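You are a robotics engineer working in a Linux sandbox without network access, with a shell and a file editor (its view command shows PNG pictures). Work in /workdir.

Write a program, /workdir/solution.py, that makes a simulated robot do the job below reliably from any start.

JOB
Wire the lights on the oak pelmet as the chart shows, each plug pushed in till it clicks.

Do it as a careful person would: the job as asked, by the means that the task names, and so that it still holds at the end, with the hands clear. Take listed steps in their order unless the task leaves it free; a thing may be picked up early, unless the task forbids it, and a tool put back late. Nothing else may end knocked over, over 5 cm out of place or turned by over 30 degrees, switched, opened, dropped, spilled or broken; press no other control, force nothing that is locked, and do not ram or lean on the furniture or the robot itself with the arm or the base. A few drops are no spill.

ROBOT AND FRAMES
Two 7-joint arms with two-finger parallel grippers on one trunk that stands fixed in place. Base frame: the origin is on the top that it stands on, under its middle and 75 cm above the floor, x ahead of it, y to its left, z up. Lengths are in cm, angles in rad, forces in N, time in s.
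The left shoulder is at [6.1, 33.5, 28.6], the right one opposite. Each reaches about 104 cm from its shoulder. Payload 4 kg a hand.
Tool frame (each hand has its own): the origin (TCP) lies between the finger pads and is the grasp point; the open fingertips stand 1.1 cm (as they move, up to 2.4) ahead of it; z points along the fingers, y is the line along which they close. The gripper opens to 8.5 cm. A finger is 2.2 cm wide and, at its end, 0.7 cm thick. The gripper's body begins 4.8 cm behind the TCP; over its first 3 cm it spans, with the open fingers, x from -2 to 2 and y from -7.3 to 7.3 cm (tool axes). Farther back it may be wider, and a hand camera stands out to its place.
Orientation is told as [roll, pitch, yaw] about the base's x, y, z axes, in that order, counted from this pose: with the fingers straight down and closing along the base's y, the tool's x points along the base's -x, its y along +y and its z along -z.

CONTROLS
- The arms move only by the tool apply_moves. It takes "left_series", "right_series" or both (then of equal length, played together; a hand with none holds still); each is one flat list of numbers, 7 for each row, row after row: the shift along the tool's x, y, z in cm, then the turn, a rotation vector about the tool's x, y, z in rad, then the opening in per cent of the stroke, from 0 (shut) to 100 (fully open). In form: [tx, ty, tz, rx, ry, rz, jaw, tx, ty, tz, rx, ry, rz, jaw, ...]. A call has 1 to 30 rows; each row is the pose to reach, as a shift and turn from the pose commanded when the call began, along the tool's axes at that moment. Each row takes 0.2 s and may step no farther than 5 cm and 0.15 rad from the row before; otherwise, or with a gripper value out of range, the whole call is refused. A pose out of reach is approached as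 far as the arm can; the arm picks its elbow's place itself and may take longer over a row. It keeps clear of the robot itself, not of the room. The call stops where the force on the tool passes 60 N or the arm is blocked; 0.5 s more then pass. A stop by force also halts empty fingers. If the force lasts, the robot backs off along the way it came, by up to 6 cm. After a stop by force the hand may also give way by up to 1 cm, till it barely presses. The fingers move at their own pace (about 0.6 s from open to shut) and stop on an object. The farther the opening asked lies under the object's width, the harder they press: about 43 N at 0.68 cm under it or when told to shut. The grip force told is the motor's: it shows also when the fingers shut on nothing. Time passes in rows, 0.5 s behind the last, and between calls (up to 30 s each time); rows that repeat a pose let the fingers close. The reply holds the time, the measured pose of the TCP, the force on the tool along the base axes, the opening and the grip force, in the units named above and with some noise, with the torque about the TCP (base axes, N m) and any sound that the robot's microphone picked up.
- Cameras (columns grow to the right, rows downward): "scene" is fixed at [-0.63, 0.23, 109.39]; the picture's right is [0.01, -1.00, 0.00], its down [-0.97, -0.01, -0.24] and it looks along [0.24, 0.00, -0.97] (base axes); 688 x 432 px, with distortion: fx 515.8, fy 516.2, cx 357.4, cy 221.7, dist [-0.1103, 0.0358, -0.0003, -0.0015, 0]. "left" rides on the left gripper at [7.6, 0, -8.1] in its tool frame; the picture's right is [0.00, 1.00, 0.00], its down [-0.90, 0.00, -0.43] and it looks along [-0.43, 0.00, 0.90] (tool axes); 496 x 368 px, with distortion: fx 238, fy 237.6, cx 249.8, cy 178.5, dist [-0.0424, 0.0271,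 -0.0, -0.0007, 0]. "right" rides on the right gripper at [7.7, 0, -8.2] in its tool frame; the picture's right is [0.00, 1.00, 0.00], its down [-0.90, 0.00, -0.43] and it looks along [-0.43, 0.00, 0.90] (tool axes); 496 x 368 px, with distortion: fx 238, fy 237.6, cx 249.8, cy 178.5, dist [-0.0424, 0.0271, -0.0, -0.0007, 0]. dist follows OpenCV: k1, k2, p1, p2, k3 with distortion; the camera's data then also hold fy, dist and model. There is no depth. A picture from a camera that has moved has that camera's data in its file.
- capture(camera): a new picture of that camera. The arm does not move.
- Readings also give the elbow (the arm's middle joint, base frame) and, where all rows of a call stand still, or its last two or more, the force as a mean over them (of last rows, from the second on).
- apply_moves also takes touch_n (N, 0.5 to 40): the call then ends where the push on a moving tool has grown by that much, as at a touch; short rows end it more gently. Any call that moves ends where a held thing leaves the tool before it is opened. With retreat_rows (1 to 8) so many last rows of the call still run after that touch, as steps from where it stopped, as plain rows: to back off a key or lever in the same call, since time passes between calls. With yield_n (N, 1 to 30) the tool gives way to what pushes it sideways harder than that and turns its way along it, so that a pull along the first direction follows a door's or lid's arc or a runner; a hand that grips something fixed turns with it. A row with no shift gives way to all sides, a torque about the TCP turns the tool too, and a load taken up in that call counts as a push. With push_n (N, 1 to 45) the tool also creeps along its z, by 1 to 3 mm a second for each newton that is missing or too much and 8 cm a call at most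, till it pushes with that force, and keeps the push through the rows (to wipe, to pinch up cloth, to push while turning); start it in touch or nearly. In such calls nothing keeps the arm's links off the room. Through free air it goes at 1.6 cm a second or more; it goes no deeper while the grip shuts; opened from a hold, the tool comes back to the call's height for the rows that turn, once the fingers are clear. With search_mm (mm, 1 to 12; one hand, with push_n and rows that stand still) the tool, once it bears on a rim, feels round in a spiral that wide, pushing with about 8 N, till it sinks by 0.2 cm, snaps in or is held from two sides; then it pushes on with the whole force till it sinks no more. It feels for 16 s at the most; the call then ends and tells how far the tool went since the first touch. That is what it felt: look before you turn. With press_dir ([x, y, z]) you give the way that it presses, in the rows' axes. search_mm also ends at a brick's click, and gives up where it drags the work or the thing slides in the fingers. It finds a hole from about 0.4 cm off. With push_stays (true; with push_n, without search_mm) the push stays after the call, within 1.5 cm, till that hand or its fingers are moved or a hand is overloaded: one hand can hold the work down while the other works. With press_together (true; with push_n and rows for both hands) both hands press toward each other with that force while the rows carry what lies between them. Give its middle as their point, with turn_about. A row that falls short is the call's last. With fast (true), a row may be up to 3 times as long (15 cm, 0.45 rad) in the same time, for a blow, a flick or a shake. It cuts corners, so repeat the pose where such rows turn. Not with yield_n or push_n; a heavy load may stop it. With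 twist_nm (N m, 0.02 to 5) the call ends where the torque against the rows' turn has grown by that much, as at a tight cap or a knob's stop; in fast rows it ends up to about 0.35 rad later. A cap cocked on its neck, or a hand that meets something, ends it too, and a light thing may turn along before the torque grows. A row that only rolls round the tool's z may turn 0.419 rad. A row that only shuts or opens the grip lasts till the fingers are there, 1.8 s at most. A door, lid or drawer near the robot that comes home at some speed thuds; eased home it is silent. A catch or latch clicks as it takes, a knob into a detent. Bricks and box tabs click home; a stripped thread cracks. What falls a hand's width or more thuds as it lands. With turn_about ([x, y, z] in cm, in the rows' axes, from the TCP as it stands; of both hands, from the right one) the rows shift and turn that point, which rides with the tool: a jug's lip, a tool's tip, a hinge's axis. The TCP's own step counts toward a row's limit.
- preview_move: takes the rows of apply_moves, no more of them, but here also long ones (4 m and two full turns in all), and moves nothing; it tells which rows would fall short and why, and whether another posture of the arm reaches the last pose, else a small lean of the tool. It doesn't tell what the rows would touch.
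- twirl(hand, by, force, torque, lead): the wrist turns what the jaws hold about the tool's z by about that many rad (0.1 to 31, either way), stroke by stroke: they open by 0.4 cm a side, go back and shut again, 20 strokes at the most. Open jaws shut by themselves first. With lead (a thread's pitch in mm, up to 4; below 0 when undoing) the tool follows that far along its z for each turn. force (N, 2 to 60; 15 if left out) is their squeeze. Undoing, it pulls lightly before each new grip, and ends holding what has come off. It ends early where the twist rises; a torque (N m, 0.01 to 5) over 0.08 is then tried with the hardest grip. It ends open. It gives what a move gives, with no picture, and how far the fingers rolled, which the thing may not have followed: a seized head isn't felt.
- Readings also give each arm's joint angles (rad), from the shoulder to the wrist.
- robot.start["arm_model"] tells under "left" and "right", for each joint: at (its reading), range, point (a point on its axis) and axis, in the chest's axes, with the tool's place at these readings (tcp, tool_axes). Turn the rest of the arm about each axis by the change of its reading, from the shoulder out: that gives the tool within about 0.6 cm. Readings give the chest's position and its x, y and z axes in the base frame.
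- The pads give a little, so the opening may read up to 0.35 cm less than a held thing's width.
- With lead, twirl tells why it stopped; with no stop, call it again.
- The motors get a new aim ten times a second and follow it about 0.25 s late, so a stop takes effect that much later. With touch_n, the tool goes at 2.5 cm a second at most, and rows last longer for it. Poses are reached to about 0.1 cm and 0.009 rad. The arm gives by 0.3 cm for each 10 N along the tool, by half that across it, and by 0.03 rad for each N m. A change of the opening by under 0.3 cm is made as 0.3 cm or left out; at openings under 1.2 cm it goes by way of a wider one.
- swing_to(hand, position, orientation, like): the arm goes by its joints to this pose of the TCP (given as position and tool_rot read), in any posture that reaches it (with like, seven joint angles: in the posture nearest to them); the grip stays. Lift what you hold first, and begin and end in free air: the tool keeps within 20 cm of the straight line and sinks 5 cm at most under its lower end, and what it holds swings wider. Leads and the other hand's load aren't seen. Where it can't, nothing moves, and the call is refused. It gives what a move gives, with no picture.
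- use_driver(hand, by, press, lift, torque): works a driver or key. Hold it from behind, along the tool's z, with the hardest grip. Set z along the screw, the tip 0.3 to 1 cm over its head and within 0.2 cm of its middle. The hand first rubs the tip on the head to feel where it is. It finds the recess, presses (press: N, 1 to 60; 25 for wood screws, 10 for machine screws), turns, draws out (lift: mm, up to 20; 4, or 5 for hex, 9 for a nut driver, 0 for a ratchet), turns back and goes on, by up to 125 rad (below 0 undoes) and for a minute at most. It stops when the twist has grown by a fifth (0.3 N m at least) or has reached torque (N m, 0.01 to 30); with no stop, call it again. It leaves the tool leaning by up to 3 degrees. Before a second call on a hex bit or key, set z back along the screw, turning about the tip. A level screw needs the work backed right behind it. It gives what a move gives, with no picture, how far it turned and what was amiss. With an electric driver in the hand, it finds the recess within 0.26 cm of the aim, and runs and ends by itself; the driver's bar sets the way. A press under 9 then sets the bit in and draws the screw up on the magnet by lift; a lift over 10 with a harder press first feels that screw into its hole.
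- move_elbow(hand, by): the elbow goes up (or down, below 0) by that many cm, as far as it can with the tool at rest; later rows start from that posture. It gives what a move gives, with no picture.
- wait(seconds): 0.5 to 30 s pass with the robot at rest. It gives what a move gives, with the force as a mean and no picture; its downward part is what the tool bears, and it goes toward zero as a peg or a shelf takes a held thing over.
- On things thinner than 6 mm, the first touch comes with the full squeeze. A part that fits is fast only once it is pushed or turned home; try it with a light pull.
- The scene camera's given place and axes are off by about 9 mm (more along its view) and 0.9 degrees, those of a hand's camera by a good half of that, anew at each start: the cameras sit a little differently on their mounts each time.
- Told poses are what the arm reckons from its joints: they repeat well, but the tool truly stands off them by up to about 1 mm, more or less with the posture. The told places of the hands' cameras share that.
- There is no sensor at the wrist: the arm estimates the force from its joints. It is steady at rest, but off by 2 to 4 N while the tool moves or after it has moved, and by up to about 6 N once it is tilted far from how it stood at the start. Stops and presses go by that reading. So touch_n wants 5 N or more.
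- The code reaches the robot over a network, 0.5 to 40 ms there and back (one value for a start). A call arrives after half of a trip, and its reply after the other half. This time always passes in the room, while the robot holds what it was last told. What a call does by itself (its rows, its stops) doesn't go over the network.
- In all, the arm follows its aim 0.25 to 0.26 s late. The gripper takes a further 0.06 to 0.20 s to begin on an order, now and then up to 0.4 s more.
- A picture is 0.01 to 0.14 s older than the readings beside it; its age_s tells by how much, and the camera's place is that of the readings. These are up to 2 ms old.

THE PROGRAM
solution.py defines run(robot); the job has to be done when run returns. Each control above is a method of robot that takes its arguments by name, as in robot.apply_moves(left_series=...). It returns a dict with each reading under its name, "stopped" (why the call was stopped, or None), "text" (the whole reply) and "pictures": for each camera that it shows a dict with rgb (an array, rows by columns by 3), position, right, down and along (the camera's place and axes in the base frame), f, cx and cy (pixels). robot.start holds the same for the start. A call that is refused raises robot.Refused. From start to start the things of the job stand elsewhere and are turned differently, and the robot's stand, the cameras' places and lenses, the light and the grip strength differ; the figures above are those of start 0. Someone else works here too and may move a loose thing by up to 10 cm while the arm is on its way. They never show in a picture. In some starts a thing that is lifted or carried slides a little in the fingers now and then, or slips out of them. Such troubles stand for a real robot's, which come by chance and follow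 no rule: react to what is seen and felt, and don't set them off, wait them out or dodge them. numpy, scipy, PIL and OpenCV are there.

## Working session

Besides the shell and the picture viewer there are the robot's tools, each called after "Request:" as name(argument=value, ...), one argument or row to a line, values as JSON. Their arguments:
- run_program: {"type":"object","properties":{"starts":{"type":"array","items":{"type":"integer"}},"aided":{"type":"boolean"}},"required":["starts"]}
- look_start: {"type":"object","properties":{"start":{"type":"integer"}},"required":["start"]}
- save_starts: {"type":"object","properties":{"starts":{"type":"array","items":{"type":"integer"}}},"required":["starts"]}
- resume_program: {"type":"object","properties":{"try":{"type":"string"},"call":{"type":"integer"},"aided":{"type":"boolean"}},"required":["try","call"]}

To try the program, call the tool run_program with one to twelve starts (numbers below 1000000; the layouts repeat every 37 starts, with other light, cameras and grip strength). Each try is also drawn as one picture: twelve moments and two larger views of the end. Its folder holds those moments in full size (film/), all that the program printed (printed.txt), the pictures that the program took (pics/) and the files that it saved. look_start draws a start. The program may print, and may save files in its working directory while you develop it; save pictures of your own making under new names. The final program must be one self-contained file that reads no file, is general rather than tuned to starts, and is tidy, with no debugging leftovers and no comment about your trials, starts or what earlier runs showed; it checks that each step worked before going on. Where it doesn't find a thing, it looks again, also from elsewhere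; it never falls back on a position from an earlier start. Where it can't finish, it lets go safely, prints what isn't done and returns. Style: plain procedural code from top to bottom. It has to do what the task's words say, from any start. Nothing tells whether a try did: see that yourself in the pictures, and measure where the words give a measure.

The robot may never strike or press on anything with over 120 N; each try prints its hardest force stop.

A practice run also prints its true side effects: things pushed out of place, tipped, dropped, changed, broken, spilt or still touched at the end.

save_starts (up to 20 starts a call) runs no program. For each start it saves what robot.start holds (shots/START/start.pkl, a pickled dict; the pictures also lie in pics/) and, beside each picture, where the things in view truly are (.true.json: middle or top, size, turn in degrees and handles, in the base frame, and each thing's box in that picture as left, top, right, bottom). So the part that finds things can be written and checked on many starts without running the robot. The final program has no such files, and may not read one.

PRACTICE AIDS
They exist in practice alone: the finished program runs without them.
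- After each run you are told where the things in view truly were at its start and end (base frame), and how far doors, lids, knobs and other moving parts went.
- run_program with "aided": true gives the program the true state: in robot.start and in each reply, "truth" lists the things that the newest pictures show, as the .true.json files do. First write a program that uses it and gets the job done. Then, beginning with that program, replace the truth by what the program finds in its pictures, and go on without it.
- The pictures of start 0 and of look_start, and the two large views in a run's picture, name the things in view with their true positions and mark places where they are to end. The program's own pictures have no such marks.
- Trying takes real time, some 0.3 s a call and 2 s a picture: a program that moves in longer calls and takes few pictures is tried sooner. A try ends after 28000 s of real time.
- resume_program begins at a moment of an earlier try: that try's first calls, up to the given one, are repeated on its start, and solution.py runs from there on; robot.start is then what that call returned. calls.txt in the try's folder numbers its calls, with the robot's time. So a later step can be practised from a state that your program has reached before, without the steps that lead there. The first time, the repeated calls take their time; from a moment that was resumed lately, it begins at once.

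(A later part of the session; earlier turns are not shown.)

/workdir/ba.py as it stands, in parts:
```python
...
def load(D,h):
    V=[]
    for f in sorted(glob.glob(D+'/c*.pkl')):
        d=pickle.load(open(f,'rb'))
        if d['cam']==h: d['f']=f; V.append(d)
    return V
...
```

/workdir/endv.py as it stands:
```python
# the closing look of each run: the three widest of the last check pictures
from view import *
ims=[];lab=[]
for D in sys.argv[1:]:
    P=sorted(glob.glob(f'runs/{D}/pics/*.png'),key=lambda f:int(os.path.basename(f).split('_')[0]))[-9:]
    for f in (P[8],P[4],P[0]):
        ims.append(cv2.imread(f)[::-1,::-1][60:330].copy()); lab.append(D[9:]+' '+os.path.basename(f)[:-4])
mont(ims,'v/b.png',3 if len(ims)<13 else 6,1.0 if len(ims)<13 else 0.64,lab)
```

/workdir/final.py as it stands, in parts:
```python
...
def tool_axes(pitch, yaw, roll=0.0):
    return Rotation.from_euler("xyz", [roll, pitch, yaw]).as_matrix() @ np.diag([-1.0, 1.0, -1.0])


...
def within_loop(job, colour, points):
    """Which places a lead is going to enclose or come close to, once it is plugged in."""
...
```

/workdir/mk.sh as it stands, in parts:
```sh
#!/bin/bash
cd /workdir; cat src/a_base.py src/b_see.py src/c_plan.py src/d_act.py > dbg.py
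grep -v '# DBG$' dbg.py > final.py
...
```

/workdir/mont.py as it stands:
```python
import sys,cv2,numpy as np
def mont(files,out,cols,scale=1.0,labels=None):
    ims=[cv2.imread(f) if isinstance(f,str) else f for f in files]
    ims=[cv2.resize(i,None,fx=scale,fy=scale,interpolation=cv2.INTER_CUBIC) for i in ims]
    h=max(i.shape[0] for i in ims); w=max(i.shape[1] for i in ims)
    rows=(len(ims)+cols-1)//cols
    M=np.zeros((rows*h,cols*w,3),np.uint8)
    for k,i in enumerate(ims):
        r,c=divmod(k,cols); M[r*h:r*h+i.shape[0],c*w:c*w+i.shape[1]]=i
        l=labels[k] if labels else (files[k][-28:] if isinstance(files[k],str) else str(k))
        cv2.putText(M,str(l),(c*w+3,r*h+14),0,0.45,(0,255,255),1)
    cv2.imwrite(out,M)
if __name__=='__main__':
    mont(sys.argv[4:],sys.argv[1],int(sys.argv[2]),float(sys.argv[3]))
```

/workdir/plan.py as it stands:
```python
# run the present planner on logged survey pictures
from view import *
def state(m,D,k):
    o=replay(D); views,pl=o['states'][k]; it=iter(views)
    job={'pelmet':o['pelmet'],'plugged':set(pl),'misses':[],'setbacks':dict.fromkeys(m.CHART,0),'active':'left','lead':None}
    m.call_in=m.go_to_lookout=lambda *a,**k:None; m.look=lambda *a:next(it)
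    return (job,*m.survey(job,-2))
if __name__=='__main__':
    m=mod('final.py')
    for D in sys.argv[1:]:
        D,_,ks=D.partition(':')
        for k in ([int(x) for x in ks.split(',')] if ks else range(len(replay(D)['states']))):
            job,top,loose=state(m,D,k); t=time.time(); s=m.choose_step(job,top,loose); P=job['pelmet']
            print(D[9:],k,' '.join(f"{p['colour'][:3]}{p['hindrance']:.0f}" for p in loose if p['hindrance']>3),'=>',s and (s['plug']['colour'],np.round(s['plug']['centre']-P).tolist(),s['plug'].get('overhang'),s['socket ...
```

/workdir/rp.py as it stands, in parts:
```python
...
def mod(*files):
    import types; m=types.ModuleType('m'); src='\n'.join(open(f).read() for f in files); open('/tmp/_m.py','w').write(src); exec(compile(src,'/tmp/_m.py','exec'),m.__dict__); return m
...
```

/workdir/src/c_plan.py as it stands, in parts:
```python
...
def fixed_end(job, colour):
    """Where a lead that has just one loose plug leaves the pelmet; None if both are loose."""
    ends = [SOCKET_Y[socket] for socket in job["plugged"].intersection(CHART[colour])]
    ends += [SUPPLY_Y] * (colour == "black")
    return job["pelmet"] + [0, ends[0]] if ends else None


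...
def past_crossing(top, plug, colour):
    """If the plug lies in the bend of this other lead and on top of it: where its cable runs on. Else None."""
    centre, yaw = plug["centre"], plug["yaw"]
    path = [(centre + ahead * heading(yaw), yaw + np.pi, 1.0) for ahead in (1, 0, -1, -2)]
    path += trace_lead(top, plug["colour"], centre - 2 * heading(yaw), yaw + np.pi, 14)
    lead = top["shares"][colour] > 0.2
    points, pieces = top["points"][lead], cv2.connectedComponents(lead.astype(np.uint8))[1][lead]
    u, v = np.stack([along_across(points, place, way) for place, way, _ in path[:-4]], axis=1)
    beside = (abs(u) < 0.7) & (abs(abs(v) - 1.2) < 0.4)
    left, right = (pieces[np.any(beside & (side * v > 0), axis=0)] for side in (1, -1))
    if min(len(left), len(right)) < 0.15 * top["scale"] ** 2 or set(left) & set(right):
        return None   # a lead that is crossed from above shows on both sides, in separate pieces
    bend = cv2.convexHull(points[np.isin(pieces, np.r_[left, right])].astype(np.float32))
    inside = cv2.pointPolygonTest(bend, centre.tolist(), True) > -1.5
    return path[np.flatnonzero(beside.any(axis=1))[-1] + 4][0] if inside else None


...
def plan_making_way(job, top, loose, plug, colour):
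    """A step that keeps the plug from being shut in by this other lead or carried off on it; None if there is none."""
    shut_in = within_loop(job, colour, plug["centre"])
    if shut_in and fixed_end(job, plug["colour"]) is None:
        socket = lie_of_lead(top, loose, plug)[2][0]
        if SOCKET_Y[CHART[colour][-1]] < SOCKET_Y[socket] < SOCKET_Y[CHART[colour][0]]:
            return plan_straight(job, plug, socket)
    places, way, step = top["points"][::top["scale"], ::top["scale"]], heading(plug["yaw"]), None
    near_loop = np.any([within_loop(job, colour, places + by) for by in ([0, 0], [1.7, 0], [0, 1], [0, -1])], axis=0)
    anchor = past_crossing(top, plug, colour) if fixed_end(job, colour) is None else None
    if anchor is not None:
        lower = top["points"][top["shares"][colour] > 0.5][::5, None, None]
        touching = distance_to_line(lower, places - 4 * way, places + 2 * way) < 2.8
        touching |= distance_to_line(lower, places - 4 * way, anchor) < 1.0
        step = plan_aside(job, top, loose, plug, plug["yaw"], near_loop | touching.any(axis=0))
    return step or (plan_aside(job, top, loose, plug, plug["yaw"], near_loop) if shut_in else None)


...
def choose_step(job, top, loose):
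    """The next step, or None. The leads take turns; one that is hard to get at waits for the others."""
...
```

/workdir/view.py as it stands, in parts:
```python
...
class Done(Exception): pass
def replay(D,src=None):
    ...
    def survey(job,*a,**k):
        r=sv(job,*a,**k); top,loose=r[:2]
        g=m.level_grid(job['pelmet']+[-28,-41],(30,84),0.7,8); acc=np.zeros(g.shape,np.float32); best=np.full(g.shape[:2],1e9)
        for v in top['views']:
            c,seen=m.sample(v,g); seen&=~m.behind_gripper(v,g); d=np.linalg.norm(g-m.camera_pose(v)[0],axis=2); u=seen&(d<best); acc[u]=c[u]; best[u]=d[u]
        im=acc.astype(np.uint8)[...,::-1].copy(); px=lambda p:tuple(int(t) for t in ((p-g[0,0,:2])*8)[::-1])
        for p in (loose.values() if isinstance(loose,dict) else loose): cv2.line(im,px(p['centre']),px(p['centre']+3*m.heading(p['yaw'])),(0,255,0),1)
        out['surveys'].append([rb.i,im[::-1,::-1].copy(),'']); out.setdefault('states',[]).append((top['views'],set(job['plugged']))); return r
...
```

View /workdir/v/b.png

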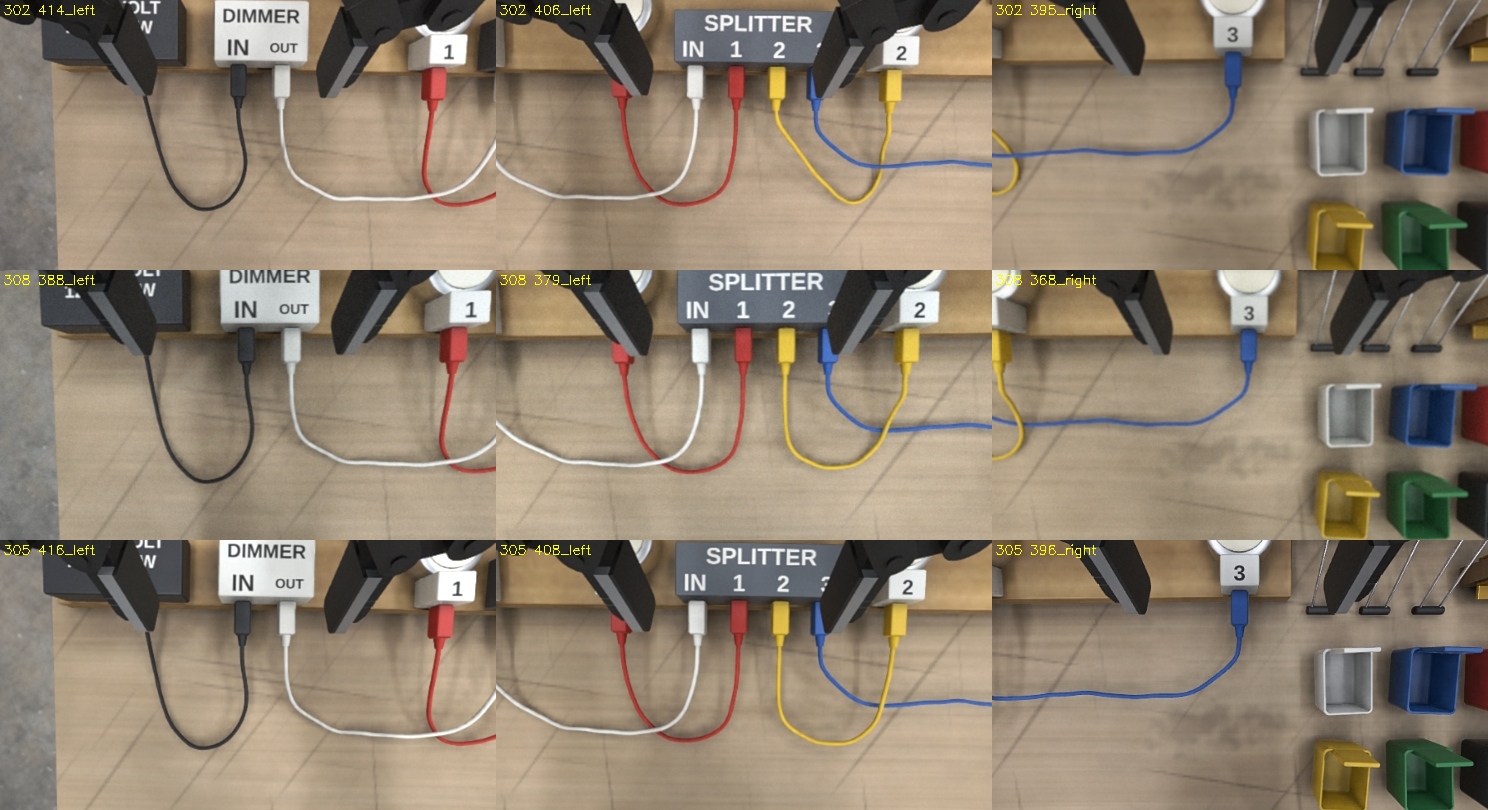

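View /workdir/runs/030_start308/film.png

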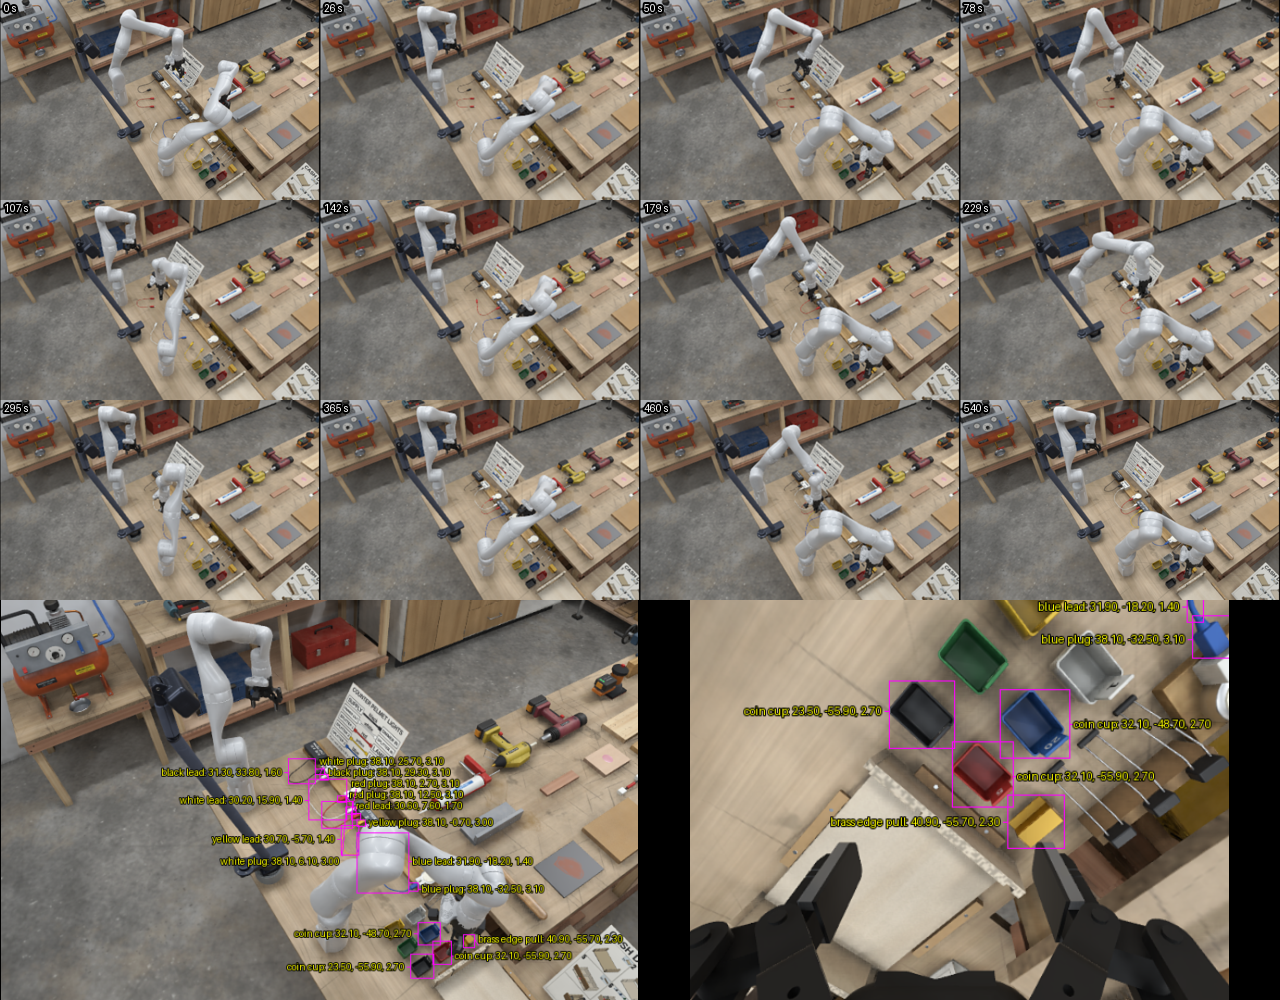

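Request:
run_program(
  starts=[312,313,314,315,316,317,318,319,320,321,322,323],
)

```text
start 312: the program ran to its end; ended at 631 s after 398 calls; force stops 0; side effects: none; picture: runs/031_start312/film.png
truly, at the start (base frame, cm): black lead middle [28.1, 31.5, 0.7]; black plug middle [29.1, 27.1, 0.7], turned -84.0 degrees; red lead middle [20.7, 18.4, 0.3]; red plug middle [29.3, 20.0, 0.7], turned -107.0 degrees; red plug middle [27.0, 12.3, 0.7], turned -107.0 degrees; white lead middle [22.3, -10.8, 0.3]; white plug middle [32.6, -5.6, 0.7], turned -104.0 degrees; white plug middle [29.1, -20.2, 0.7], turned -104.0 degrees; blue lead middle [18.0, -24.0, 0.3]; blue plug middle [21.0, -11.8, 0.7], turned -56.0 degrees; blue plug middle [30.5, -25.9, 0.7], turned -56.0 degrees; yellow lead middle [22.9, -38.0, 0.3]; yellow plug middle [29.4, -32.2, 0.7], turned -76.0 degrees; yellow plug middle [31.3, -40.0, 0.7], turned -76.0 degrees; note clip middle [42.6, -45.0, 3.4], turned -90.0 degrees; note clip middle [42.6, -50.0, 3.4], turned -90.0 degrees
truly, at the end (base frame, cm): black lead middle [31.3, 28.8, 1.7]; black plug middle [38.1, 24.3, 3.1], turned -90.0 degrees; red lead middle [30.6, 2.6, 1.8]; red plug middle [38.1, 7.5, 3.1], turned -90.0 degrees; red plug middle [38.1, -2.3, 3.1], turned -90.0 degrees; white lead middle [30.2, 10.9, 1.5]; white plug middle [38.1, 20.7, 3.1], turned -90.0 degrees; white plug middle [38.1, 1.1, 3.1], turned -90.0 degrees; blue lead middle [31.6, -23.3, 2.2]; blue plug middle [38.1, -9.1, 3.1], turned -90.0 degrees; blue plug middle [38.1, -37.5, 3.1], turned -91.0 degrees; yellow lead middle [30.7, -10.5, 1.5]; yellow plug middle [38.0, -5.7, 3.1], turned -90.0 degrees; yellow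 plug middle [38.0, -15.5, 3.1], turned -90.0 degrees; coin cup middle [32.1, -60.9, 2.7], turned -89.0 degrees; coin cup middle [32.1, -53.7, 2.7], turned -92.0 degrees
Done: all nine plugs are seen to be home.

start 313: the program ran to its end; ended at 541 s after 369 calls; force stops 0; side effects: none; picture: runs/031_start313/film.png
truly, at the start (base frame, cm): black lead middle [28.9, 40.5, 0.7]; black plug middle [32.0, 35.8, 0.7], turned -86.0 degrees; red lead middle [19.9, 28.0, 0.3]; red plug middle [28.5, 29.3, 0.7], turned -108.0 degrees; red plug middle [26.0, 21.7, 0.7], turned -108.0 degrees; white lead middle [22.0, -1.8, 0.3]; white plug middle [27.2, 8.6, 0.7], turned -65.0 degrees; white plug middle [33.3, -5.1, 0.7], turned -69.0 degrees; blue lead middle [24.7, -10.6, 0.4]; blue plug middle [32.9, -0.9, 0.7], turned -81.0 degrees; blue plug middle [35.0, -17.8, 0.7], turned -83.0 degrees; yellow lead middle [20.6, -24.6, 0.3]; yellow plug middle [28.7, -21.3, 0.7], turned -95.0 degrees; yellow plug middle [28.0, -29.3, 0.7], turned -95.0 degrees; sealant gun middle [72.5, -4.0, 12.6], turned -180.0 degrees; wiring chart middle [64.5, 35.0, 12.1], turned -91.0 degrees
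truly, at the end (base frame, cm): black lead middle [31.3, 38.6, 1.6]; black plug middle [38.1, 34.3, 3.1], turned -90.0 degrees; red lead middle [30.6, 12.6, 1.7]; red plug middle [38.1, 17.5, 3.1], turned -90.0 degrees; red plug middle [38.1, 7.7, 3.1], turned -90.0 degrees; white lead middle [30.2, 20.7, 1.4]; white plug middle [38.1, 30.7, 3.1], turned -90.0 degrees; white plug middle [38.1, 11.1, 3.1], turned -90.0 degrees; blue lead middle [31.7, -13.3, 1.8]; blue plug middle [38.1, 0.9, 3.1], turned -89.0 degrees; blue plug middle [38.1, -27.5, 3.1], turned -90.0 degrees; yellow lead middle [30.5, -0.6, 2.2]; yellow plug middle [38.1, 4.3, 3.0], turned -90.0 degrees; yellow plug middle [38.1, -5.5, 3.1], turned -90.0 degrees; coin cup middle [32.1, -50.9, 2.7], turned -89.0 degrees; coin cup middle [23.5, -50.9, 2.7], turned -90.0 degrees
Done: all nine plugs are seen to be home.

start 314: the program ran to its end; ended at 563 s after 375 calls; force stops 0; side effects: none; picture: runs/031_start314/film.png
truly, at the start (base frame, cm): black lead middle [23.7, 33.9, 0.7]; black plug middle [26.0, 28.1, 0.7], turned -84.0 degrees; red lead middle [15.9, 21.2, 0.3]; red plug middle [24.1, 24.2, 0.7], turned -97.0 degrees; red plug middle [23.1, 16.2, 0.7], turned -97.0 degrees; white lead middle [18.2, -5.3, 0.4]; white plug middle [24.4, 4.4, 0.7], turned -72.0 degrees; white plug middle [28.9, -9.9, 0.7], turned -73.0 degrees; blue lead middle [19.6, -14.5, 0.3]; blue plug middle [28.5, -5.4, 0.7], turned -87.0 degrees; blue plug middle [29.3, -22.5, 0.7], turned -86.0 degrees; yellow lead middle [18.9, -29.7, 0.3]; yellow plug middle [27.3, -27.4, 0.7], turned -102.0 degrees; yellow plug middle [25.6, -35.2, 0.7], turned -102.0 degrees; wiring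 chart middle [58.1, 29.3, 12.1], turned -92.0 degrees; sealant gun middle [67.5, -9.0, 12.6], turned 180.0 degrees
truly, at the end (base frame, cm): black lead middle [26.3, 33.7, 1.6]; black plug middle [33.1, 29.3, 3.1], turned -90.0 degrees; red lead middle [25.6, 7.6, 1.7]; red plug middle [33.1, 12.5, 3.1], turned -90.0 degrees; red plug middle [33.1, 2.7, 3.1], turned -90.0 degrees; white lead middle [25.2, 15.9, 1.4]; white plug middle [33.1, 25.7, 3.1], turned -90.0 degrees; white plug middle [33.1, 6.1, 3.0], turned -90.0 degrees; blue lead middle [26.7, -18.3, 1.8]; blue plug middle [33.1, -4.1, 3.1], turned -89.0 degrees; blue plug middle [33.1, -32.5, 3.1], turned -90.0 degrees; yellow lead middle [25.7, -5.7, 1.6]; yellow plug middle [33.0, -0.7, 3.1], turned -90.0 degrees; yellow plug middle [33.1, -10.5, 3.1], turned -90.0 degrees; brass edge pull middle [35.9, -55.7, 2.3], turned -90.0 degrees; coin cup middle [27.1, -55.9, 2.7], turned -89.0 degrees
Done: all nine plugs are seen to be home.

start 315: the program ran to its end; ended at 986 s after 598 calls; force stops 0; side effects: none; picture: runs/031_start315/film.png
truly, at the start (base frame, cm): black lead middle [29.7, 23.2, 0.7]; black plug middle [33.8, 16.6, 0.7], turned -92.0 degrees; red lead middle [18.6, 1.4, 0.4]; red plug middle [25.8, 6.4, 0.7], turned -82.0 degrees; red plug middle [26.8, -1.6, 0.7], turned -83.0 degrees; white lead middle [24.3, -4.5, 0.3]; white plug middle [33.1, 3.0, 0.7], turned -90.0 degrees; white plug middle [33.1, -12.0, 0.7], turned -90.0 degrees; blue lead middle [20.7, -22.1, 0.3]; blue plug middle [31.6, -15.7, 0.7], turned -102.0 degrees; blue plug middle [28.2, -32.4, 0.7], turned -102.0 degrees; yellow lead middle [20.5, -41.8, 0.3];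 yellow plug middle [27.7, -36.8, 0.7], turned -83.0 degrees; yellow plug middle [28.7, -44.8, 0.7], turned -83.0 degrees; upstand sample middle [73.0, -40.0, 12.5], turned -180.0 degrees; wiring chart middle [62.4, 19.5, 12.1], turned -90.0 degrees
truly, at the end (base frame, cm): black lead middle [31.3, 23.7, 1.5]; black plug middle [38.0, 19.3, 3.1], turned -90.0 degrees; red lead middle [31.6, -0.3, 2.3]; red plug middle [38.0, 2.5, 3.1], turned -91.0 degrees; red plug middle [38.1, -7.3, 3.1], turned -90.0 degrees; white lead middle [33.0, 5.8, 2.4]; white plug middle [38.1, -3.9, 3.1], turned -90.0 degrees; white plug middle [38.0, 15.7, 3.2], turned -91.0 degrees; blue lead middle [31.8, -28.3, 1.8]; blue plug middle [38.1, -14.1, 3.1], turned -90.0 degrees; blue plug middle [38.1, -42.5, 3.1], turned -90.0 degrees; yellow lead middle [30.8, -15.6, 1.5]; yellow plug middle [38.1, -10.7, 3.1], turned -90.0 degrees; yellow plug middle [38.1, -20.5, 3.1], turned -90.0 degrees; coin cup middle [32.1, -58.7, 2.7], turned -92.0 degrees; coin cup middle [23.5, -58.7, 2.7], turned -87.0 degrees
Done: all nine plugs are seen to be home.

start 316: the program ran to its end; ended at 535 s after 370 calls; force stops 0; side effects: none; picture: runs/031_start316/film.png
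truly, at the start (base frame, cm): black lead middle [29.2, 31.0, 0.7]; black plug middle [32.8, 25.8, 0.7], turned -97.0 degrees; red lead middle [22.5, 18.3, 0.3]; red plug middle [31.0, 20.1, 0.7], turned -105.0 degrees; red plug middle [28.9, 12.4, 0.7], turned -105.0 degrees; white lead middle [13.9, 4.2, 0.3]; white plug middle [24.9, 7.8, 0.7], turned -112.0 degrees; white plug middle [19.2, -6.1, 0.7], turned -112.0 degrees; blue lead middle [21.1, -17.9, 0.3]; blue plug middle [31.2, -10.3, 0.7], turned -95.0 degrees; blue plug middle [29.6, -27.2, 0.7], turned -95.0 degrees; yellow lead middle [21.2, -35.2, 0.3]; yellow plug middle [29.4, -32.4, 0.7], turned -99.0 degrees; yellow plug middle [28.2, -40.3, 0.7], turned -99.0 degrees; wiring chart middle [62.5, 24.5, 12.1], turned -90.0 degrees; note clip middle [42.6, -45.0, 3.4], turned -90.0 degrees
truly, at the end (base frame, cm): black lead middle [31.4, 28.5, 1.5]; black plug middle [38.1, 24.3, 3.1], turned -90.0 degrees; red lead middle [30.5, 2.6, 2.0]; red plug middle [38.1, 7.5, 3.2], turned -90.0 degrees; red plug middle [38.1, -2.3, 3.1], turned -90.0 degrees; white lead middle [30.0, 10.9, 2.0]; white plug middle [38.1, 20.7, 3.1], turned -90.0 degrees; white plug middle [38.1, 1.1, 3.1], turned -90.0 degrees; blue lead middle [31.7, -23.3, 1.8]; blue plug middle [38.1, -9.1, 3.1], turned -89.0 degrees; blue plug middle [38.1, -37.5, 3.1], turned -90.0 degrees; yellow lead middle [30.7, -10.7, 1.6]; yellow plug middle [38.0, -5.7, 3.1], turned -90.0 degrees; yellow plug middle [38.1, -15.5, 3.1], turned -90.0 degrees; coin cup middle [32.1, -60.9, 2.7], turned -89.0 degrees; coin cup middle [32.1, -53.7, 2.7], turned -92.0 degrees
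Done: all nine plugs are seen to be home.

start 317: the program ran to its end; ended at 602 s after 410 calls; force stops 0; side effects: none; picture: runs/031_start317/film.png
truly, at the start (base frame, cm): black lead middle [24.5, 41.7, 0.7]; black plug middle [28.5, 37.4, 0.7], turned -93.0 degrees; red lead middle [15.1, 25.3, 0.3]; red plug middle [20.6, 32.0, 0.7], turned -67.0 degrees; red plug middle [23.8, 24.7, 0.7], turned -67.0 degrees; white lead middle [15.6, 5.3, 0.3]; white plug middle [17.8, 16.7, 0.7], turned -52.0 degrees; white plug middle [27.2, 5.0, 0.7], turned -52.0 degrees; blue lead middle [11.7, -16.4, 0.3]; blue plug middle [21.5, -8.5, 0.7], turned -93.0 degrees; blue plug middle [20.5, -25.4, 0.7], turned -93.0 degrees; yellow lead middle [20.8, -22.0, 0.3]; yellow plug middle [26.1, -14.6, 0.7], turned -69.0 degrees; yellow plug middle [29.0, -22.1, 0.7], turned -69.0 degrees; wiring chart middle [57.4, 34.5, 12.1], turned -90.0 degrees; sealant gun middle [67.5, -4.0, 12.6], turned -180.0 degrees
truly, at the end (base frame, cm): black lead middle [26.3, 38.5, 1.5]; black plug middle [33.1, 34.3, 3.1], turned -90.0 degrees; red lead middle [25.5, 12.6, 2.2]; red plug middle [33.1, 17.5, 3.1], turned -90.0 degrees; red plug middle [33.1, 7.7, 3.1], turned -90.0 degrees; white lead middle [25.1, 20.9, 1.5]; white plug middle [33.1, 30.7, 3.1], turned -90.0 degrees; white plug middle [33.1, 11.1, 3.1], turned -90.0 degrees; blue lead middle [26.7, -13.3, 1.8]; blue plug middle [33.1, 0.9, 3.1], turned -89.0 degrees; blue plug middle [33.1, -27.5, 3.1], turned -90.0 degrees; yellow lead middle [25.6, -1.4, 2.5]; yellow plug middle [33.1, 4.3, 3.1], turned -90.0 degrees; yellow plug middle [33.1, -5.5, 3.1], turned -90.0 degrees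; brass edge pull middle [35.9, -50.7, 2.3], turned -90.0 degrees; coin cup middle [27.1, -50.9, 2.7], turned -89.0 degrees
Done: all nine plugs are seen to be home.

start 318: the program ran to its end; ended at 622 s after 390 calls; force stops 0; side effects: none; picture: runs/031_start318/film.png
truly, at the start (base frame, cm): black lead middle [28.2, 46.3, 0.7]; black plug middle [29.5, 41.0, 0.7], turned -93.0 degrees; red lead middle [16.5, 22.5, 0.3]; red plug middle [24.6, 25.8, 0.7], turned -95.0 degrees; red plug middle [24.0, 17.9, 0.7], turned -95.0 degrees; white lead middle [21.2, 1.7, 0.3]; white plug middle [28.4, 10.6, 0.7], turned -80.0 degrees; white plug middle [31.4, -4.0, 0.7], turned -80.0 degrees; blue lead middle [19.1, -3.0, 0.3]; blue plug middle [28.3, 5.6, 0.7], turned -89.0 degrees; blue plug middle [28.6, -11.5, 0.7], turned -90.0 degrees; yellow lead middle [26.2, -17.3, 0.3]; yellow plug middle [34.6, -14.9, 0.7], turned -102.0 degrees; yellow plug middle [33.0, -22.8, 0.7], turned -102.0 degrees; wiring chart middle [62.4, 39.5, 12.1], turned -90.0 degrees; note clip middle [42.6, -30.0, 3.4], turned -90.0 degrees
truly, at the end (base frame, cm): black lead middle [31.3, 43.8, 1.6]; black plug middle [38.1, 39.3, 3.1], turned -90.0 degrees; red lead middle [30.6, 17.6, 1.7]; red plug middle [38.1, 22.5, 3.1], turned -90.0 degrees; red plug middle [38.1, 12.7, 3.1], turned -90.0 degrees; white lead middle [30.3, 25.9, 1.4]; white plug middle [38.1, 35.7, 3.1], turned -90.0 degrees; white plug middle [38.1, 16.1, 3.1], turned -90.0 degrees; blue lead middle [31.9, -8.2, 1.4]; blue plug middle [38.1, 5.9, 3.1], turned -90.0 degrees; blue plug middle [38.0, -22.5, 3.1], turned -90.0 degrees; yellow lead middle [30.8, 4.4, 1.5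]; yellow plug middle [38.1, 9.3, 3.1], turned -90.0 degrees; yellow plug middle [38.1, -0.5, 3.1], turned -90.0 degrees; cash drawer case middle [33.9, -66.5, 3.0], turned -90.0 degrees; coin cup middle [32.1, -45.9, 2.7], turned -89.0 degrees
Done: all nine plugs are seen to be home.

start 319: the program ran to its end; ended at 577 s after 390 calls; force stops 0; side effects: none; picture: runs/031_start319/film.png
truly, at the start (base frame, cm): black lead middle [28.9, 30.0, 0.7]; black plug middle [31.7, 24.3, 0.7], turned -91.0 degrees; red plug middle [25.4, 22.1, 0.7], turned -79.0 degrees; red plug middle [27.0, 14.3, 0.7], turned -79.0 degrees; white lead middle [17.6, -13.6, 0.3]; white plug middle [24.4, -4.2, 0.7], turned -76.0 degrees; white plug middle [27.9, -18.7, 0.7], turned -77.0 degrees; blue lead middle [21.3, -13.5, 0.4]; blue plug middle [34.7, -14.0, 0.7], turned -130.0 degrees; blue plug middle [21.4, -25.8, 1.0], turned -134.0 degrees; yellow lead middle [24.8, -27.0, 0.3]; yellow plug middle [33.5, -26.1, 0.7], turned -111.0 degrees; yellow plug middle [30.6, -33.5, 0.7], turned -111.0 degrees; sealant gun middle [72.5, -14.0, 12.6], turned -180.0 degrees; wiring chart middle [62.4, 24.3, 12.1], turned -89.0 degrees; upstand sample middle [73.0, -35.0, 12.5], turned -180.0 degrees
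truly, at the end (base frame, cm): black lead middle [31.3, 28.7, 1.6]; black plug middle [38.1, 24.3, 3.1], turned -90.0 degrees; red lead middle [30.6, 2.6, 1.7]; red plug middle [38.1, 7.5, 3.1], turned -90.0 degrees; red plug middle [38.1, -2.3, 3.1], turned -90.0 degrees; white lead middle [30.2, 10.9, 1.4]; white plug middle [38.1, 20.7, 3.1], turned -90.0 degrees; blue lead middle [31.7, -23.2, 1.8]; blue plug middle [38.1, -9.1, 3.1], turned -90.0 degrees; blue plug middle [38.0, -37.5, 3.1], turned -90.0 degrees; yellow lead middle [30.5, -10.6, 2.2]; yellow plug middle [38.1, -5.7, 3.1], turned -90.0 degrees; yellow plug middle [38.1, -15.5, 3.1], turned -90.0 degrees; coin cup middle [32.1, -60.9, 2.7], turned -89.0 degrees; coin cup middle [32.1, -53.7, 2.7], turned -92.0 degrees; coin cup middle [23.5, -60.9, 2.7], turned -90.0 degrees
Done: all nine plugs are seen to be home.

start 320: the program ran to its end; ended at 556 s after 374 calls; force stops 0; side effects: none; picture: runs/031_start320/film.png
truly, at the start (base frame, cm): black lead middle [23.3, 36.0, 0.7]; black plug middle [25.0, 31.2, 0.7], turned -86.0 degrees; red lead middle [20.6, 18.7, 0.3]; red plug middle [27.2, 24.5, 0.7], turned -76.0 degrees; red plug middle [29.1, 16.7, 0.7], turned -76.0 degrees; white lead middle [15.9, -2.3, 0.3]; white plug middle [25.8, 3.7, 0.7], turned -99.0 degrees; white plug middle [23.4, -11.1, 0.7], turned -99.0 degrees; blue lead middle [13.2, -13.8, 0.3]; blue plug middle [23.5, -6.6, 0.7], turned -97.0 degrees; blue plug middle [21.3, -23.5, 0.7], turned -97.0 degrees; yellow lead middle [17.3, -32.2, 0.3]; yellow plug middle [24.6, -27.4, 0.7], turned -85.0 degrees; yellow plug middle [25.3, -35.4, 0.7], turned -85.0 degrees; wiring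 chart middle [53.6, 29.9, 12.1], turned -89.0 degrees; upstand sample middle [68.0, -30.0, 12.5], turned -180.0 degrees
truly, at the end (base frame, cm): black lead middle [26.3, 33.8, 1.6]; black plug middle [33.1, 29.3, 3.1], turned -90.0 degrees; red lead middle [25.6, 7.6, 1.8]; red plug middle [33.1, 12.5, 3.1], turned -90.0 degrees; red plug middle [33.1, 2.7, 3.1], turned -90.0 degrees; white lead middle [25.2, 15.8, 1.4]; white plug middle [33.1, 25.7, 3.1], turned -90.0 degrees; white plug middle [33.1, 6.1, 3.1], turned -90.0 degrees; blue lead middle [26.7, -18.3, 1.8]; blue plug middle [33.1, -4.1, 3.1], turned -89.0 degrees; blue plug middle [33.0, -32.5, 3.1], turned -90.0 degrees; yellow lead middle [25.8, -5.6, 1.6]; yellow plug middle [33.1, -0.7, 3.1], turned -90.0 degrees; yellow plug middle [33.1, -10.5, 3.1], turned -90.0 degrees; coin cup middle [27.1, -55.9, 2.7], turned -89.0 degrees; brass edge pull middle [35.9, -55.7, 2.3], turned -90.0 degrees
Done: all nine plugs are seen to be home.

start 321: the program ran to its end; ended at 515 s after 344 calls; force stops 0; side effects: none; picture: runs/031_start321/film.png
truly, at the start (base frame, cm): black lead middle [29.2, 45.1, 0.7]; black plug middle [32.9, 40.0, 0.7], turned -90.0 degrees; red lead middle [20.3, 33.8, 0.3]; red plug middle [28.8, 35.8, 0.7], turned -104.0 degrees; red plug middle [26.9, 28.0, 0.7], turned -104.0 degrees; white lead middle [12.8, 13.7, 0.3]; white plug middle [19.9, 22.9, 0.7], turned -78.0 degrees; white plug middle [23.0, 8.2, 0.7], turned -78.0 degrees; blue lead middle [20.7, -3.1, 0.3]; blue plug middle [29.5, 6.0, 0.7], turned -86.0 degrees; blue plug middle [30.6, -11.0, 0.7], turned -86.0 degrees; yellow lead middle [24.8, -25.3, 0.3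]; yellow plug middle [30.0, -18.3, 0.7], turned -63.0 degrees; yellow plug middle [33.6, -25.5, 0.7], turned -63.0 degrees; wiring chart middle [60.4, 39.4, 12.1], turned -88.0 degrees; sealant gun middle [72.5, 1.0, 12.6], turned 180.0 degrees
truly, at the end (base frame, cm): black lead middle [31.4, 43.5, 1.5]; black plug middle [38.1, 39.3, 3.1], turned -90.0 degrees; red lead middle [30.6, 17.6, 1.9]; red plug middle [38.1, 22.5, 3.1], turned -90.0 degrees; red plug middle [38.1, 12.7, 3.1], turned -90.0 degrees; white lead middle [30.0, 25.9, 1.8]; white plug middle [38.1, 35.7, 3.1], turned -90.0 degrees; white plug middle [38.1, 16.1, 3.1], turned -90.0 degrees; blue lead middle [31.8, -8.3, 1.8]; blue plug middle [38.1, 5.9, 3.1], turned -90.0 degrees; blue plug middle [38.1, -22.5, 3.1], turned -90.0 degrees; yellow lead middle [30.8, 4.5, 1.5]; yellow plug middle [38.1, 9.3, 3.1], turned -90.0 degrees; yellow plug middle [38.1, -0.5, 3.1], turned -90.0 degrees; cash drawer case middle [33.9, -66.5, 3.0], turned -90.0 degrees; coin cup middle [32.1, -45.9, 2.7], turned -89.0 degrees
Done: all nine plugs are seen to be home.

start 322: the program ran to its end; ended at 555 s after 365 calls; force stops 0; side effects: none; picture: runs/031_start322/film.png
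truly, at the start (base frame, cm): black lead middle [24.1, 38.7, 0.7]; black plug middle [27.3, 32.9, 0.7], turned -84.0 degrees; red lead middle [14.2, 23.1, 0.3]; red plug middle [20.2, 29.5, 0.7], turned -71.0 degrees; red plug middle [22.8, 21.9, 0.7], turned -71.0 degrees; white lead middle [10.7, 1.7, 0.3]; white plug middle [20.5, 7.8, 0.7], turned -98.0 degrees; white plug middle [18.3, -7.0, 0.7], turned -98.0 degrees; blue lead middle [18.4, -6.5, 0.3]; blue plug middle [28.8, 0.6, 0.7], turned -98.0 degrees; blue plug middle [26.4, -16.3, 0.7], turned -98.0 degrees; yellow lead middle [21.7, -25.5, 0.3]; yellow plug middle [30.0, -22.9, 0.7], turned -100.0 degrees; yellow plug middle [28.6, -30.7, 0.7], turned -100.0 degrees; sealant gun middle [67.5, -4.0, 12.6], turned 180.0 degrees; upstand sample middle [68.0, -25.0, 12.5], turned 180.0 degrees
truly, at the end (base frame, cm): black lead middle [26.3, 38.7, 1.6]; black plug middle [33.1, 34.3, 3.1], turned -90.0 degrees; red lead middle [25.6, 12.5, 1.8]; red plug middle [33.0, 17.5, 3.1], turned -90.0 degrees; red plug middle [33.1, 7.7, 3.1], turned -90.0 degrees; white lead middle [25.1, 20.9, 1.5]; white plug middle [33.0, 30.7, 3.1], turned -90.0 degrees; white plug middle [33.1, 11.1, 3.1], turned -90.0 degrees; blue lead middle [26.7, -13.3, 1.8]; blue plug middle [33.1, 0.9, 3.1], turned -90.0 degrees; blue plug middle [33.0, -27.5, 3.1], turned -90.0 degrees; yellow lead middle [25.8, -0.6, 1.6]; yellow plug middle [33.1, 4.3, 3.1], turned -90.0 degrees; yellow plug middle [33.1, -5.5, 3.1], turned -90.0 degrees; brass edge pull middle [35.9, -50.7, 2.3], turned -90.0 degrees; coin cup middle [27.1, -50.9, 2.7], turned -89.0 degrees
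Done: all nine plugs are seen to be home.

start 323: the program ran to its end; ended at 589 s after 376 calls; force stops 0; side effects: none; picture: runs/031_start323/film.png
truly, at the start (base frame, cm): black lead middle [29.5, 38.8, 0.7]; black plug middle [33.4, 33.5, 0.7], turned -83.0 degrees; red lead middle [26.4, 25.3, 0.3]; red plug middle [33.8, 29.8, 0.7], turned -86.0 degrees; red plug middle [34.4, 21.8, 0.7], turned -86.0 degrees; white lead middle [22.6, -4.3, 0.3]; white plug middle [29.5, 5.0, 0.7], turned -78.0 degrees; white plug middle [32.9, -9.6, 0.7], turned -77.0 degrees; blue lead middle [13.8, -10.1, 0.4]; blue plug middle [26.0, -6.7, 0.7], turned -118.0 degrees; blue plug middle [18.1, -22.2, 0.7], turned -119.0 degrees; yellow lead middle [25.6, -19.9, 0.3]; yellow plug middle [34.0, -17.6, 0.7], turned -103.0 degrees; yellow plug middle [32.3, -25.4, 0.7], turned -103.0 degrees; wiring chart middle [63.5, 35.2, 12.1], turned -90.0 degrees; note clip middle [42.6, -35.0, 3.4], turned -90.0 degrees
truly, at the end (base frame, cm): black lead middle [31.3, 38.7, 1.5]; black plug middle [38.1, 34.3, 3.1], turned -90.0 degrees; red lead middle [30.6, 12.6, 1.8]; red plug middle [38.1, 17.5, 3.1], turned -90.0 degrees; red plug middle [38.1, 7.7, 3.1], turned -90.0 degrees; white lead middle [30.2, 20.9, 1.5]; white plug middle [38.1, 30.7, 3.1], turned -90.0 degrees; white plug middle [38.1, 11.1, 3.1], turned -90.0 degrees; blue lead middle [31.7, -13.3, 2.0]; blue plug middle [38.1, 0.9, 3.1], turned -90.0 degrees; blue plug middle [38.1, -27.5, 3.1], turned -91.0 degrees; yellow lead middle [30.6, -0.6, 1.8]; yellow plug middle [38.1, 4.3, 3.1], turned -90.0 degrees; yellow plug middle [38.1, -5.5, 3.1], turned -90.0 degrees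; coin cup middle [32.1, -50.9, 2.7], turned -89.0 degrees; coin cup middle [23.5, -50.9, 2.7], turned -90.0 degrees
Done: all nine plugs are seen to be home.
```

```bash
cd /workdir; python3 endv.py 031_start315 031_start319; ls runs/031_start315; awk '{$1="";$2="";$3="";print}' runs/031_start315/calls.txt | sort | uniq -c | sort -rn | head -8; python3 - <<'EOF'
from view import *
import json
P=sorted(glob.glob('runs/031_start315/pics/*.png'),key=lambda f:int(os.path.basename(f).split('_')[0]))
ims=[];lab=[]
for f in P:
    j=json.load(open(f[:-4]+'.json')); p=j['position']
    if 'scene' not in f and p[2]>20 and abs(p[1]+9)<1.5 and j['along'][2]<-0.97:
        ims.append(cv2.imread(f)[::-1,::-1][70:368].copy()); lab.append(os.path.basename(f)[:-4])
print(len(ims)); mont(ims[:20],'v/a.png',5,0.62,lab[:20])
EOF
```

```text
calls.txt
film
film.png
pics
printed.txt
solution.py
    461    apply_moves
    135    capture
      2    swing_to
23
```

View /workdir/v/b.png

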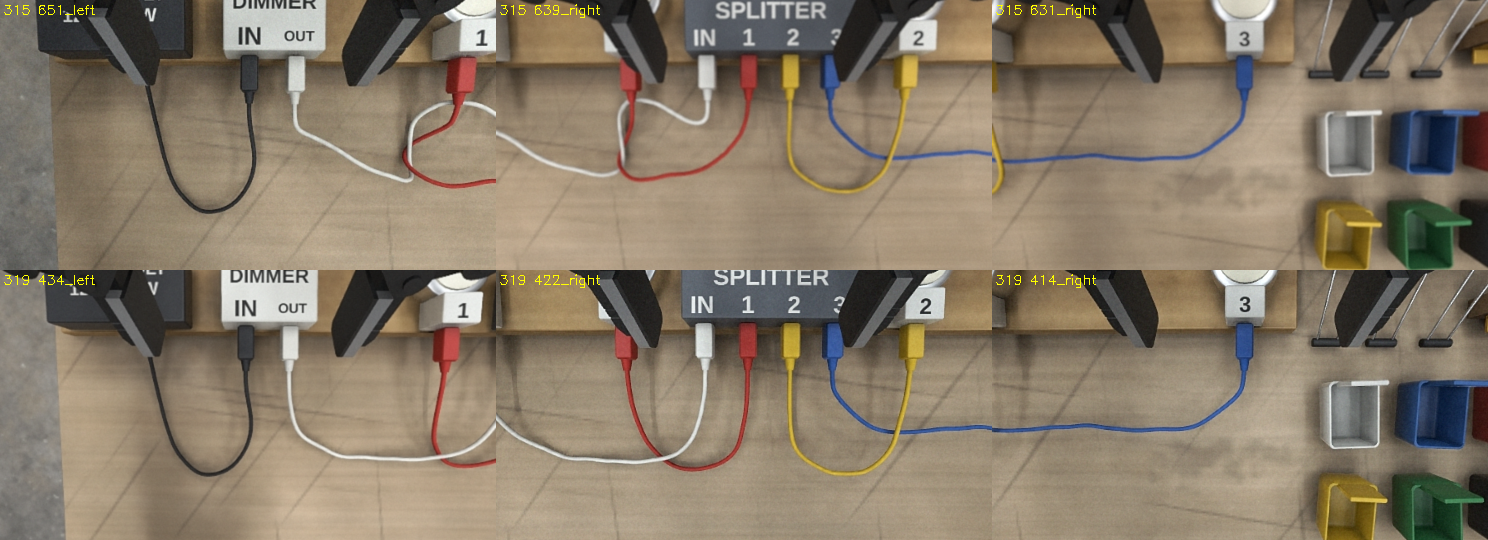

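View /workdir/v/a.png

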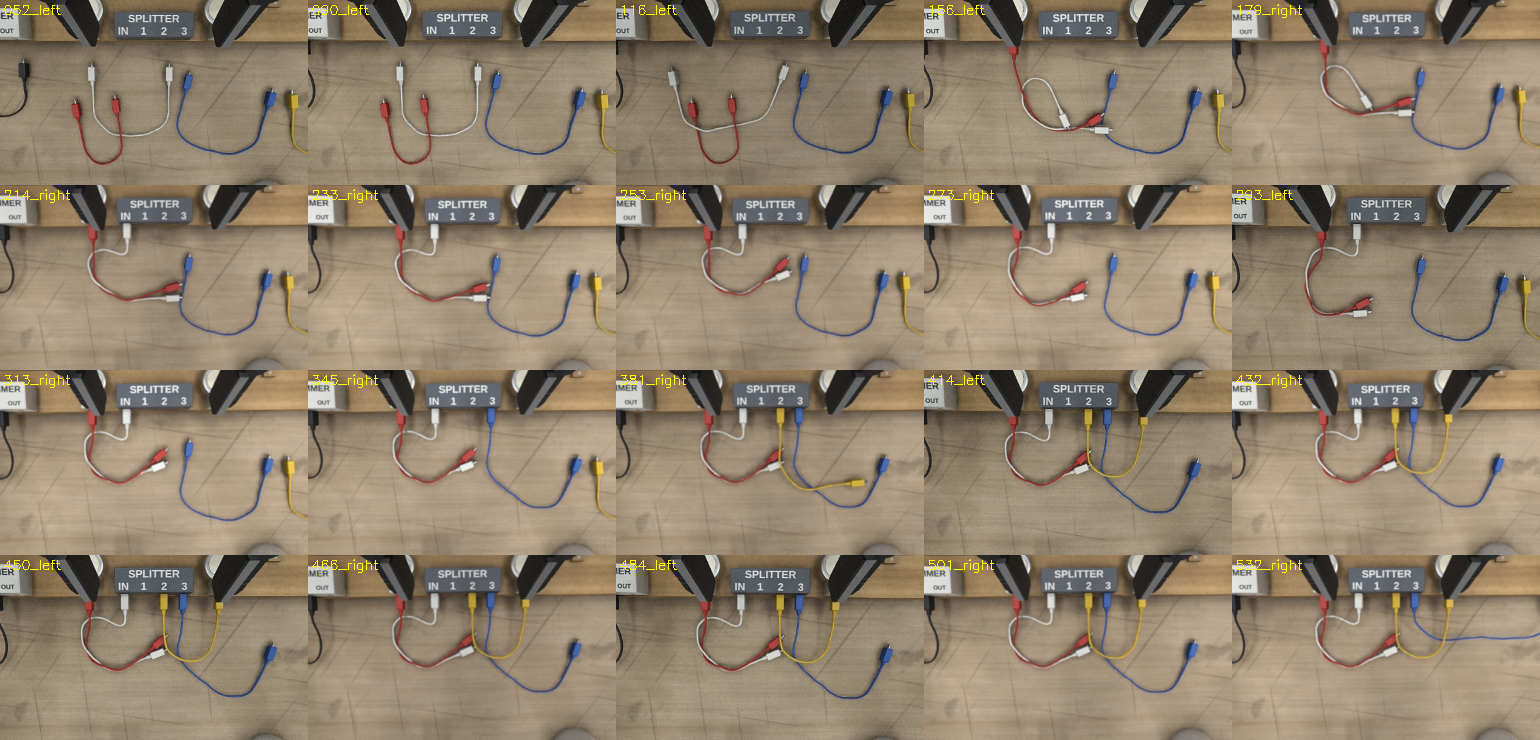

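```bash
cd /workdir; cp solution.py good_24of24.py; cp -r src src_031; python3 - <<'EOF'
p='src/c_plan.py'; s=open(p).read()
s=s.replace('''    """If the plug lies in the bend of this other lead and on top of it: where its cable runs on. Else None."""''',
'''    """If the plug's cable lies across this other lead: where it runs on, and whether the plug is in the lead's bend."""''')
s=s.replace('''        return None   # a lead that is crossed''','''        return None, False   # a lead that is crossed''')
s=s.replace('''    inside = cv2.pointPolygonTest(bend, centre.tolist(), True) > -1.5
    return path[np.flatnonzero(beside.any(axis=1))[-1] + 4][0] if inside else None
''','''    anchor = path[np.flatnonzero(beside.any(axis=1))[-1] + 4][0]
    return anchor, cv2.pointPolygonTest(bend, centre.tolist(), True) > -1.5
''')
s=s.replace('''    anchor = past_crossing(top, plug, colour) if fixed_end(job, colour) is None else None
    if anchor is not None:
''','''    anchor, in_bend = past_crossing(top, plug, colour) if fixed_end(job, colour) is None else (None, False)
    if anchor is not None and (in_bend or shut_in):
''')
open(p,'w').write(s)
EOF
cat src/a_base.py src/b_see.py src/c_plan.py src/d_act.py | grep -v '# DBG$' > cand.py; awk 'length>120' cand.py
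cat > cmp.py <<'EOF'
from plan import *
import multiprocessing as mp
def one(D):
    a,b=mod('good_24of24.py'),mod('cand.py'); out=[]; o=replay(D)
    for k,sv in enumerate(o['surveys']):
        if 'aside' not in sv[2] or k>=len(o['states']): continue
        job,top,loose=state(a,D,k); r=[]
        for m in (a,b):
            s=m.choose_step(dict(job),top,[dict(p) for p in loose]); P=job['pelmet']
            r.append(s and (s['plug']['colour'],np.round(s['plug']['centre']-P).astype(int).tolist(),s['socket'],np.round(s['route'][0][0]-P).astype(int).tolist()))
        out.append((D,k,r))
    return out
if __name__=='__main__':
    Ds=[os.path.basename(d) for p in ('019','021','022','023','026') for d in sorted(glob.glob(f'runs/{p}_*'))]
    with mp.Pool(2) as pool: R=sum(pool.map(one,Ds,1),[])
    ch=[r for r in R if r[2][0]!=r[2][1]]; print(len(R),len(ch)); pickle.dump(ch,open('/tmp/ch.pkl','wb'))
    for D,k,r in ch: print(D,int(D[9:])%37,k,r[0],'->',r[1][2:] if r[1] and r[0] and r[1][:2]==r[0][:2] else r[1])
EOF
OMP_NUM_THREADS=1 timeout 570 python3 cmp.py
```

```text
99 0
```

```bash
cd /workdir; ls -d runs/*_start93 runs/*_start19 runs/*_start56 runs/*_start130 2>/dev/null; cat > t10.py <<'EOF'
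from plan import *
import json
m=mod('cand.py')
def load(f):
    j=json.load(open(f[:-4]+'.json')); ax=np.array([j['right'],j['down'],j['along']]).T; u,_,v=np.linalg.svd(ax)
    T=m.tool_axes(0.5,0.0); pos=np.array(j['position'])
    return {'hand':'left','rgb':cv2.imread(f)[...,::-1].copy(),'dist':np.array(j['dist'],float),'lens':np.array([[j['f'],0,j['cx']],[0,j['fy'],j['cy']],[0,0,1]]),'position':pos,'axes':u@v,'mount':np.zeros(6),'tcp':pos-T@[7.6,0,-8.1],'tool':T}
P=sorted(glob.glob('runs/031_start315/pics/*.png'),key=lambda f:int(os.path.basename(f).split('_')[0]))
i=[k for k,f in enumerate(P) if os.path.basename(f).startswith('090_')][0]
it=iter([load(f) for f in P[i:i+3]])
job={'pelmet':np.array([39.45,-9.0]),'plugged':{'DIMMER IN'},'misses':[],'setbacks':dict.fromkeys(m.CHART,0),'active':'left','lead':None}
m.call_in=m.go_to_lookout=lambda *a,**k:None; m.look=lambda *a:next(it)
top,loose=m.survey(job,-2); pa=m.plan_aside
def plan_aside(job,top,loose,plug,yaw,ruled=False):
    r=pa(job,top,loose,plug,yaw,ruled); print(' aside',plug['colour'],plug['centre'].round(),int(np.sum(ruled)),r and r['route'][0][0].round()); return r
m.plan_aside=plan_aside
s=m.choose_step(job,top,loose)
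for p in loose:
    if p['colour']=='white': print(p['centre'].round(1),round(p['hindrance'],1),m.past_crossing(top,p,'red'),m.within_loop(job,'red',p['centre']))
EOF
python3 t10.py; python3 - <<'EOF'
from view import *
for D in glob.glob('runs/0[12][19]_start93'): print([s[2] for s in replay(os.path.basename(D))['surveys']])
EOF
```

```text
runs/010_start19
runs/011_start19
runs/012_start19
runs/013_start19
runs/019_start93
 aside white [33.  3.] 282 [33. 10.]
[ 32.8 -12.4] 0.2 (None, False) False
[33.   3.4] 0.3 (None, False) True
['DIN l ', 'white aside l ', 'S1 r^ ', 'L1 l ', 'SIN l ', 'DOUT l ', 'S3 r ', 'S2 r^ ', 'L2 l ', 'L3 r Done: all nine plugs are seen to be home. ']
```

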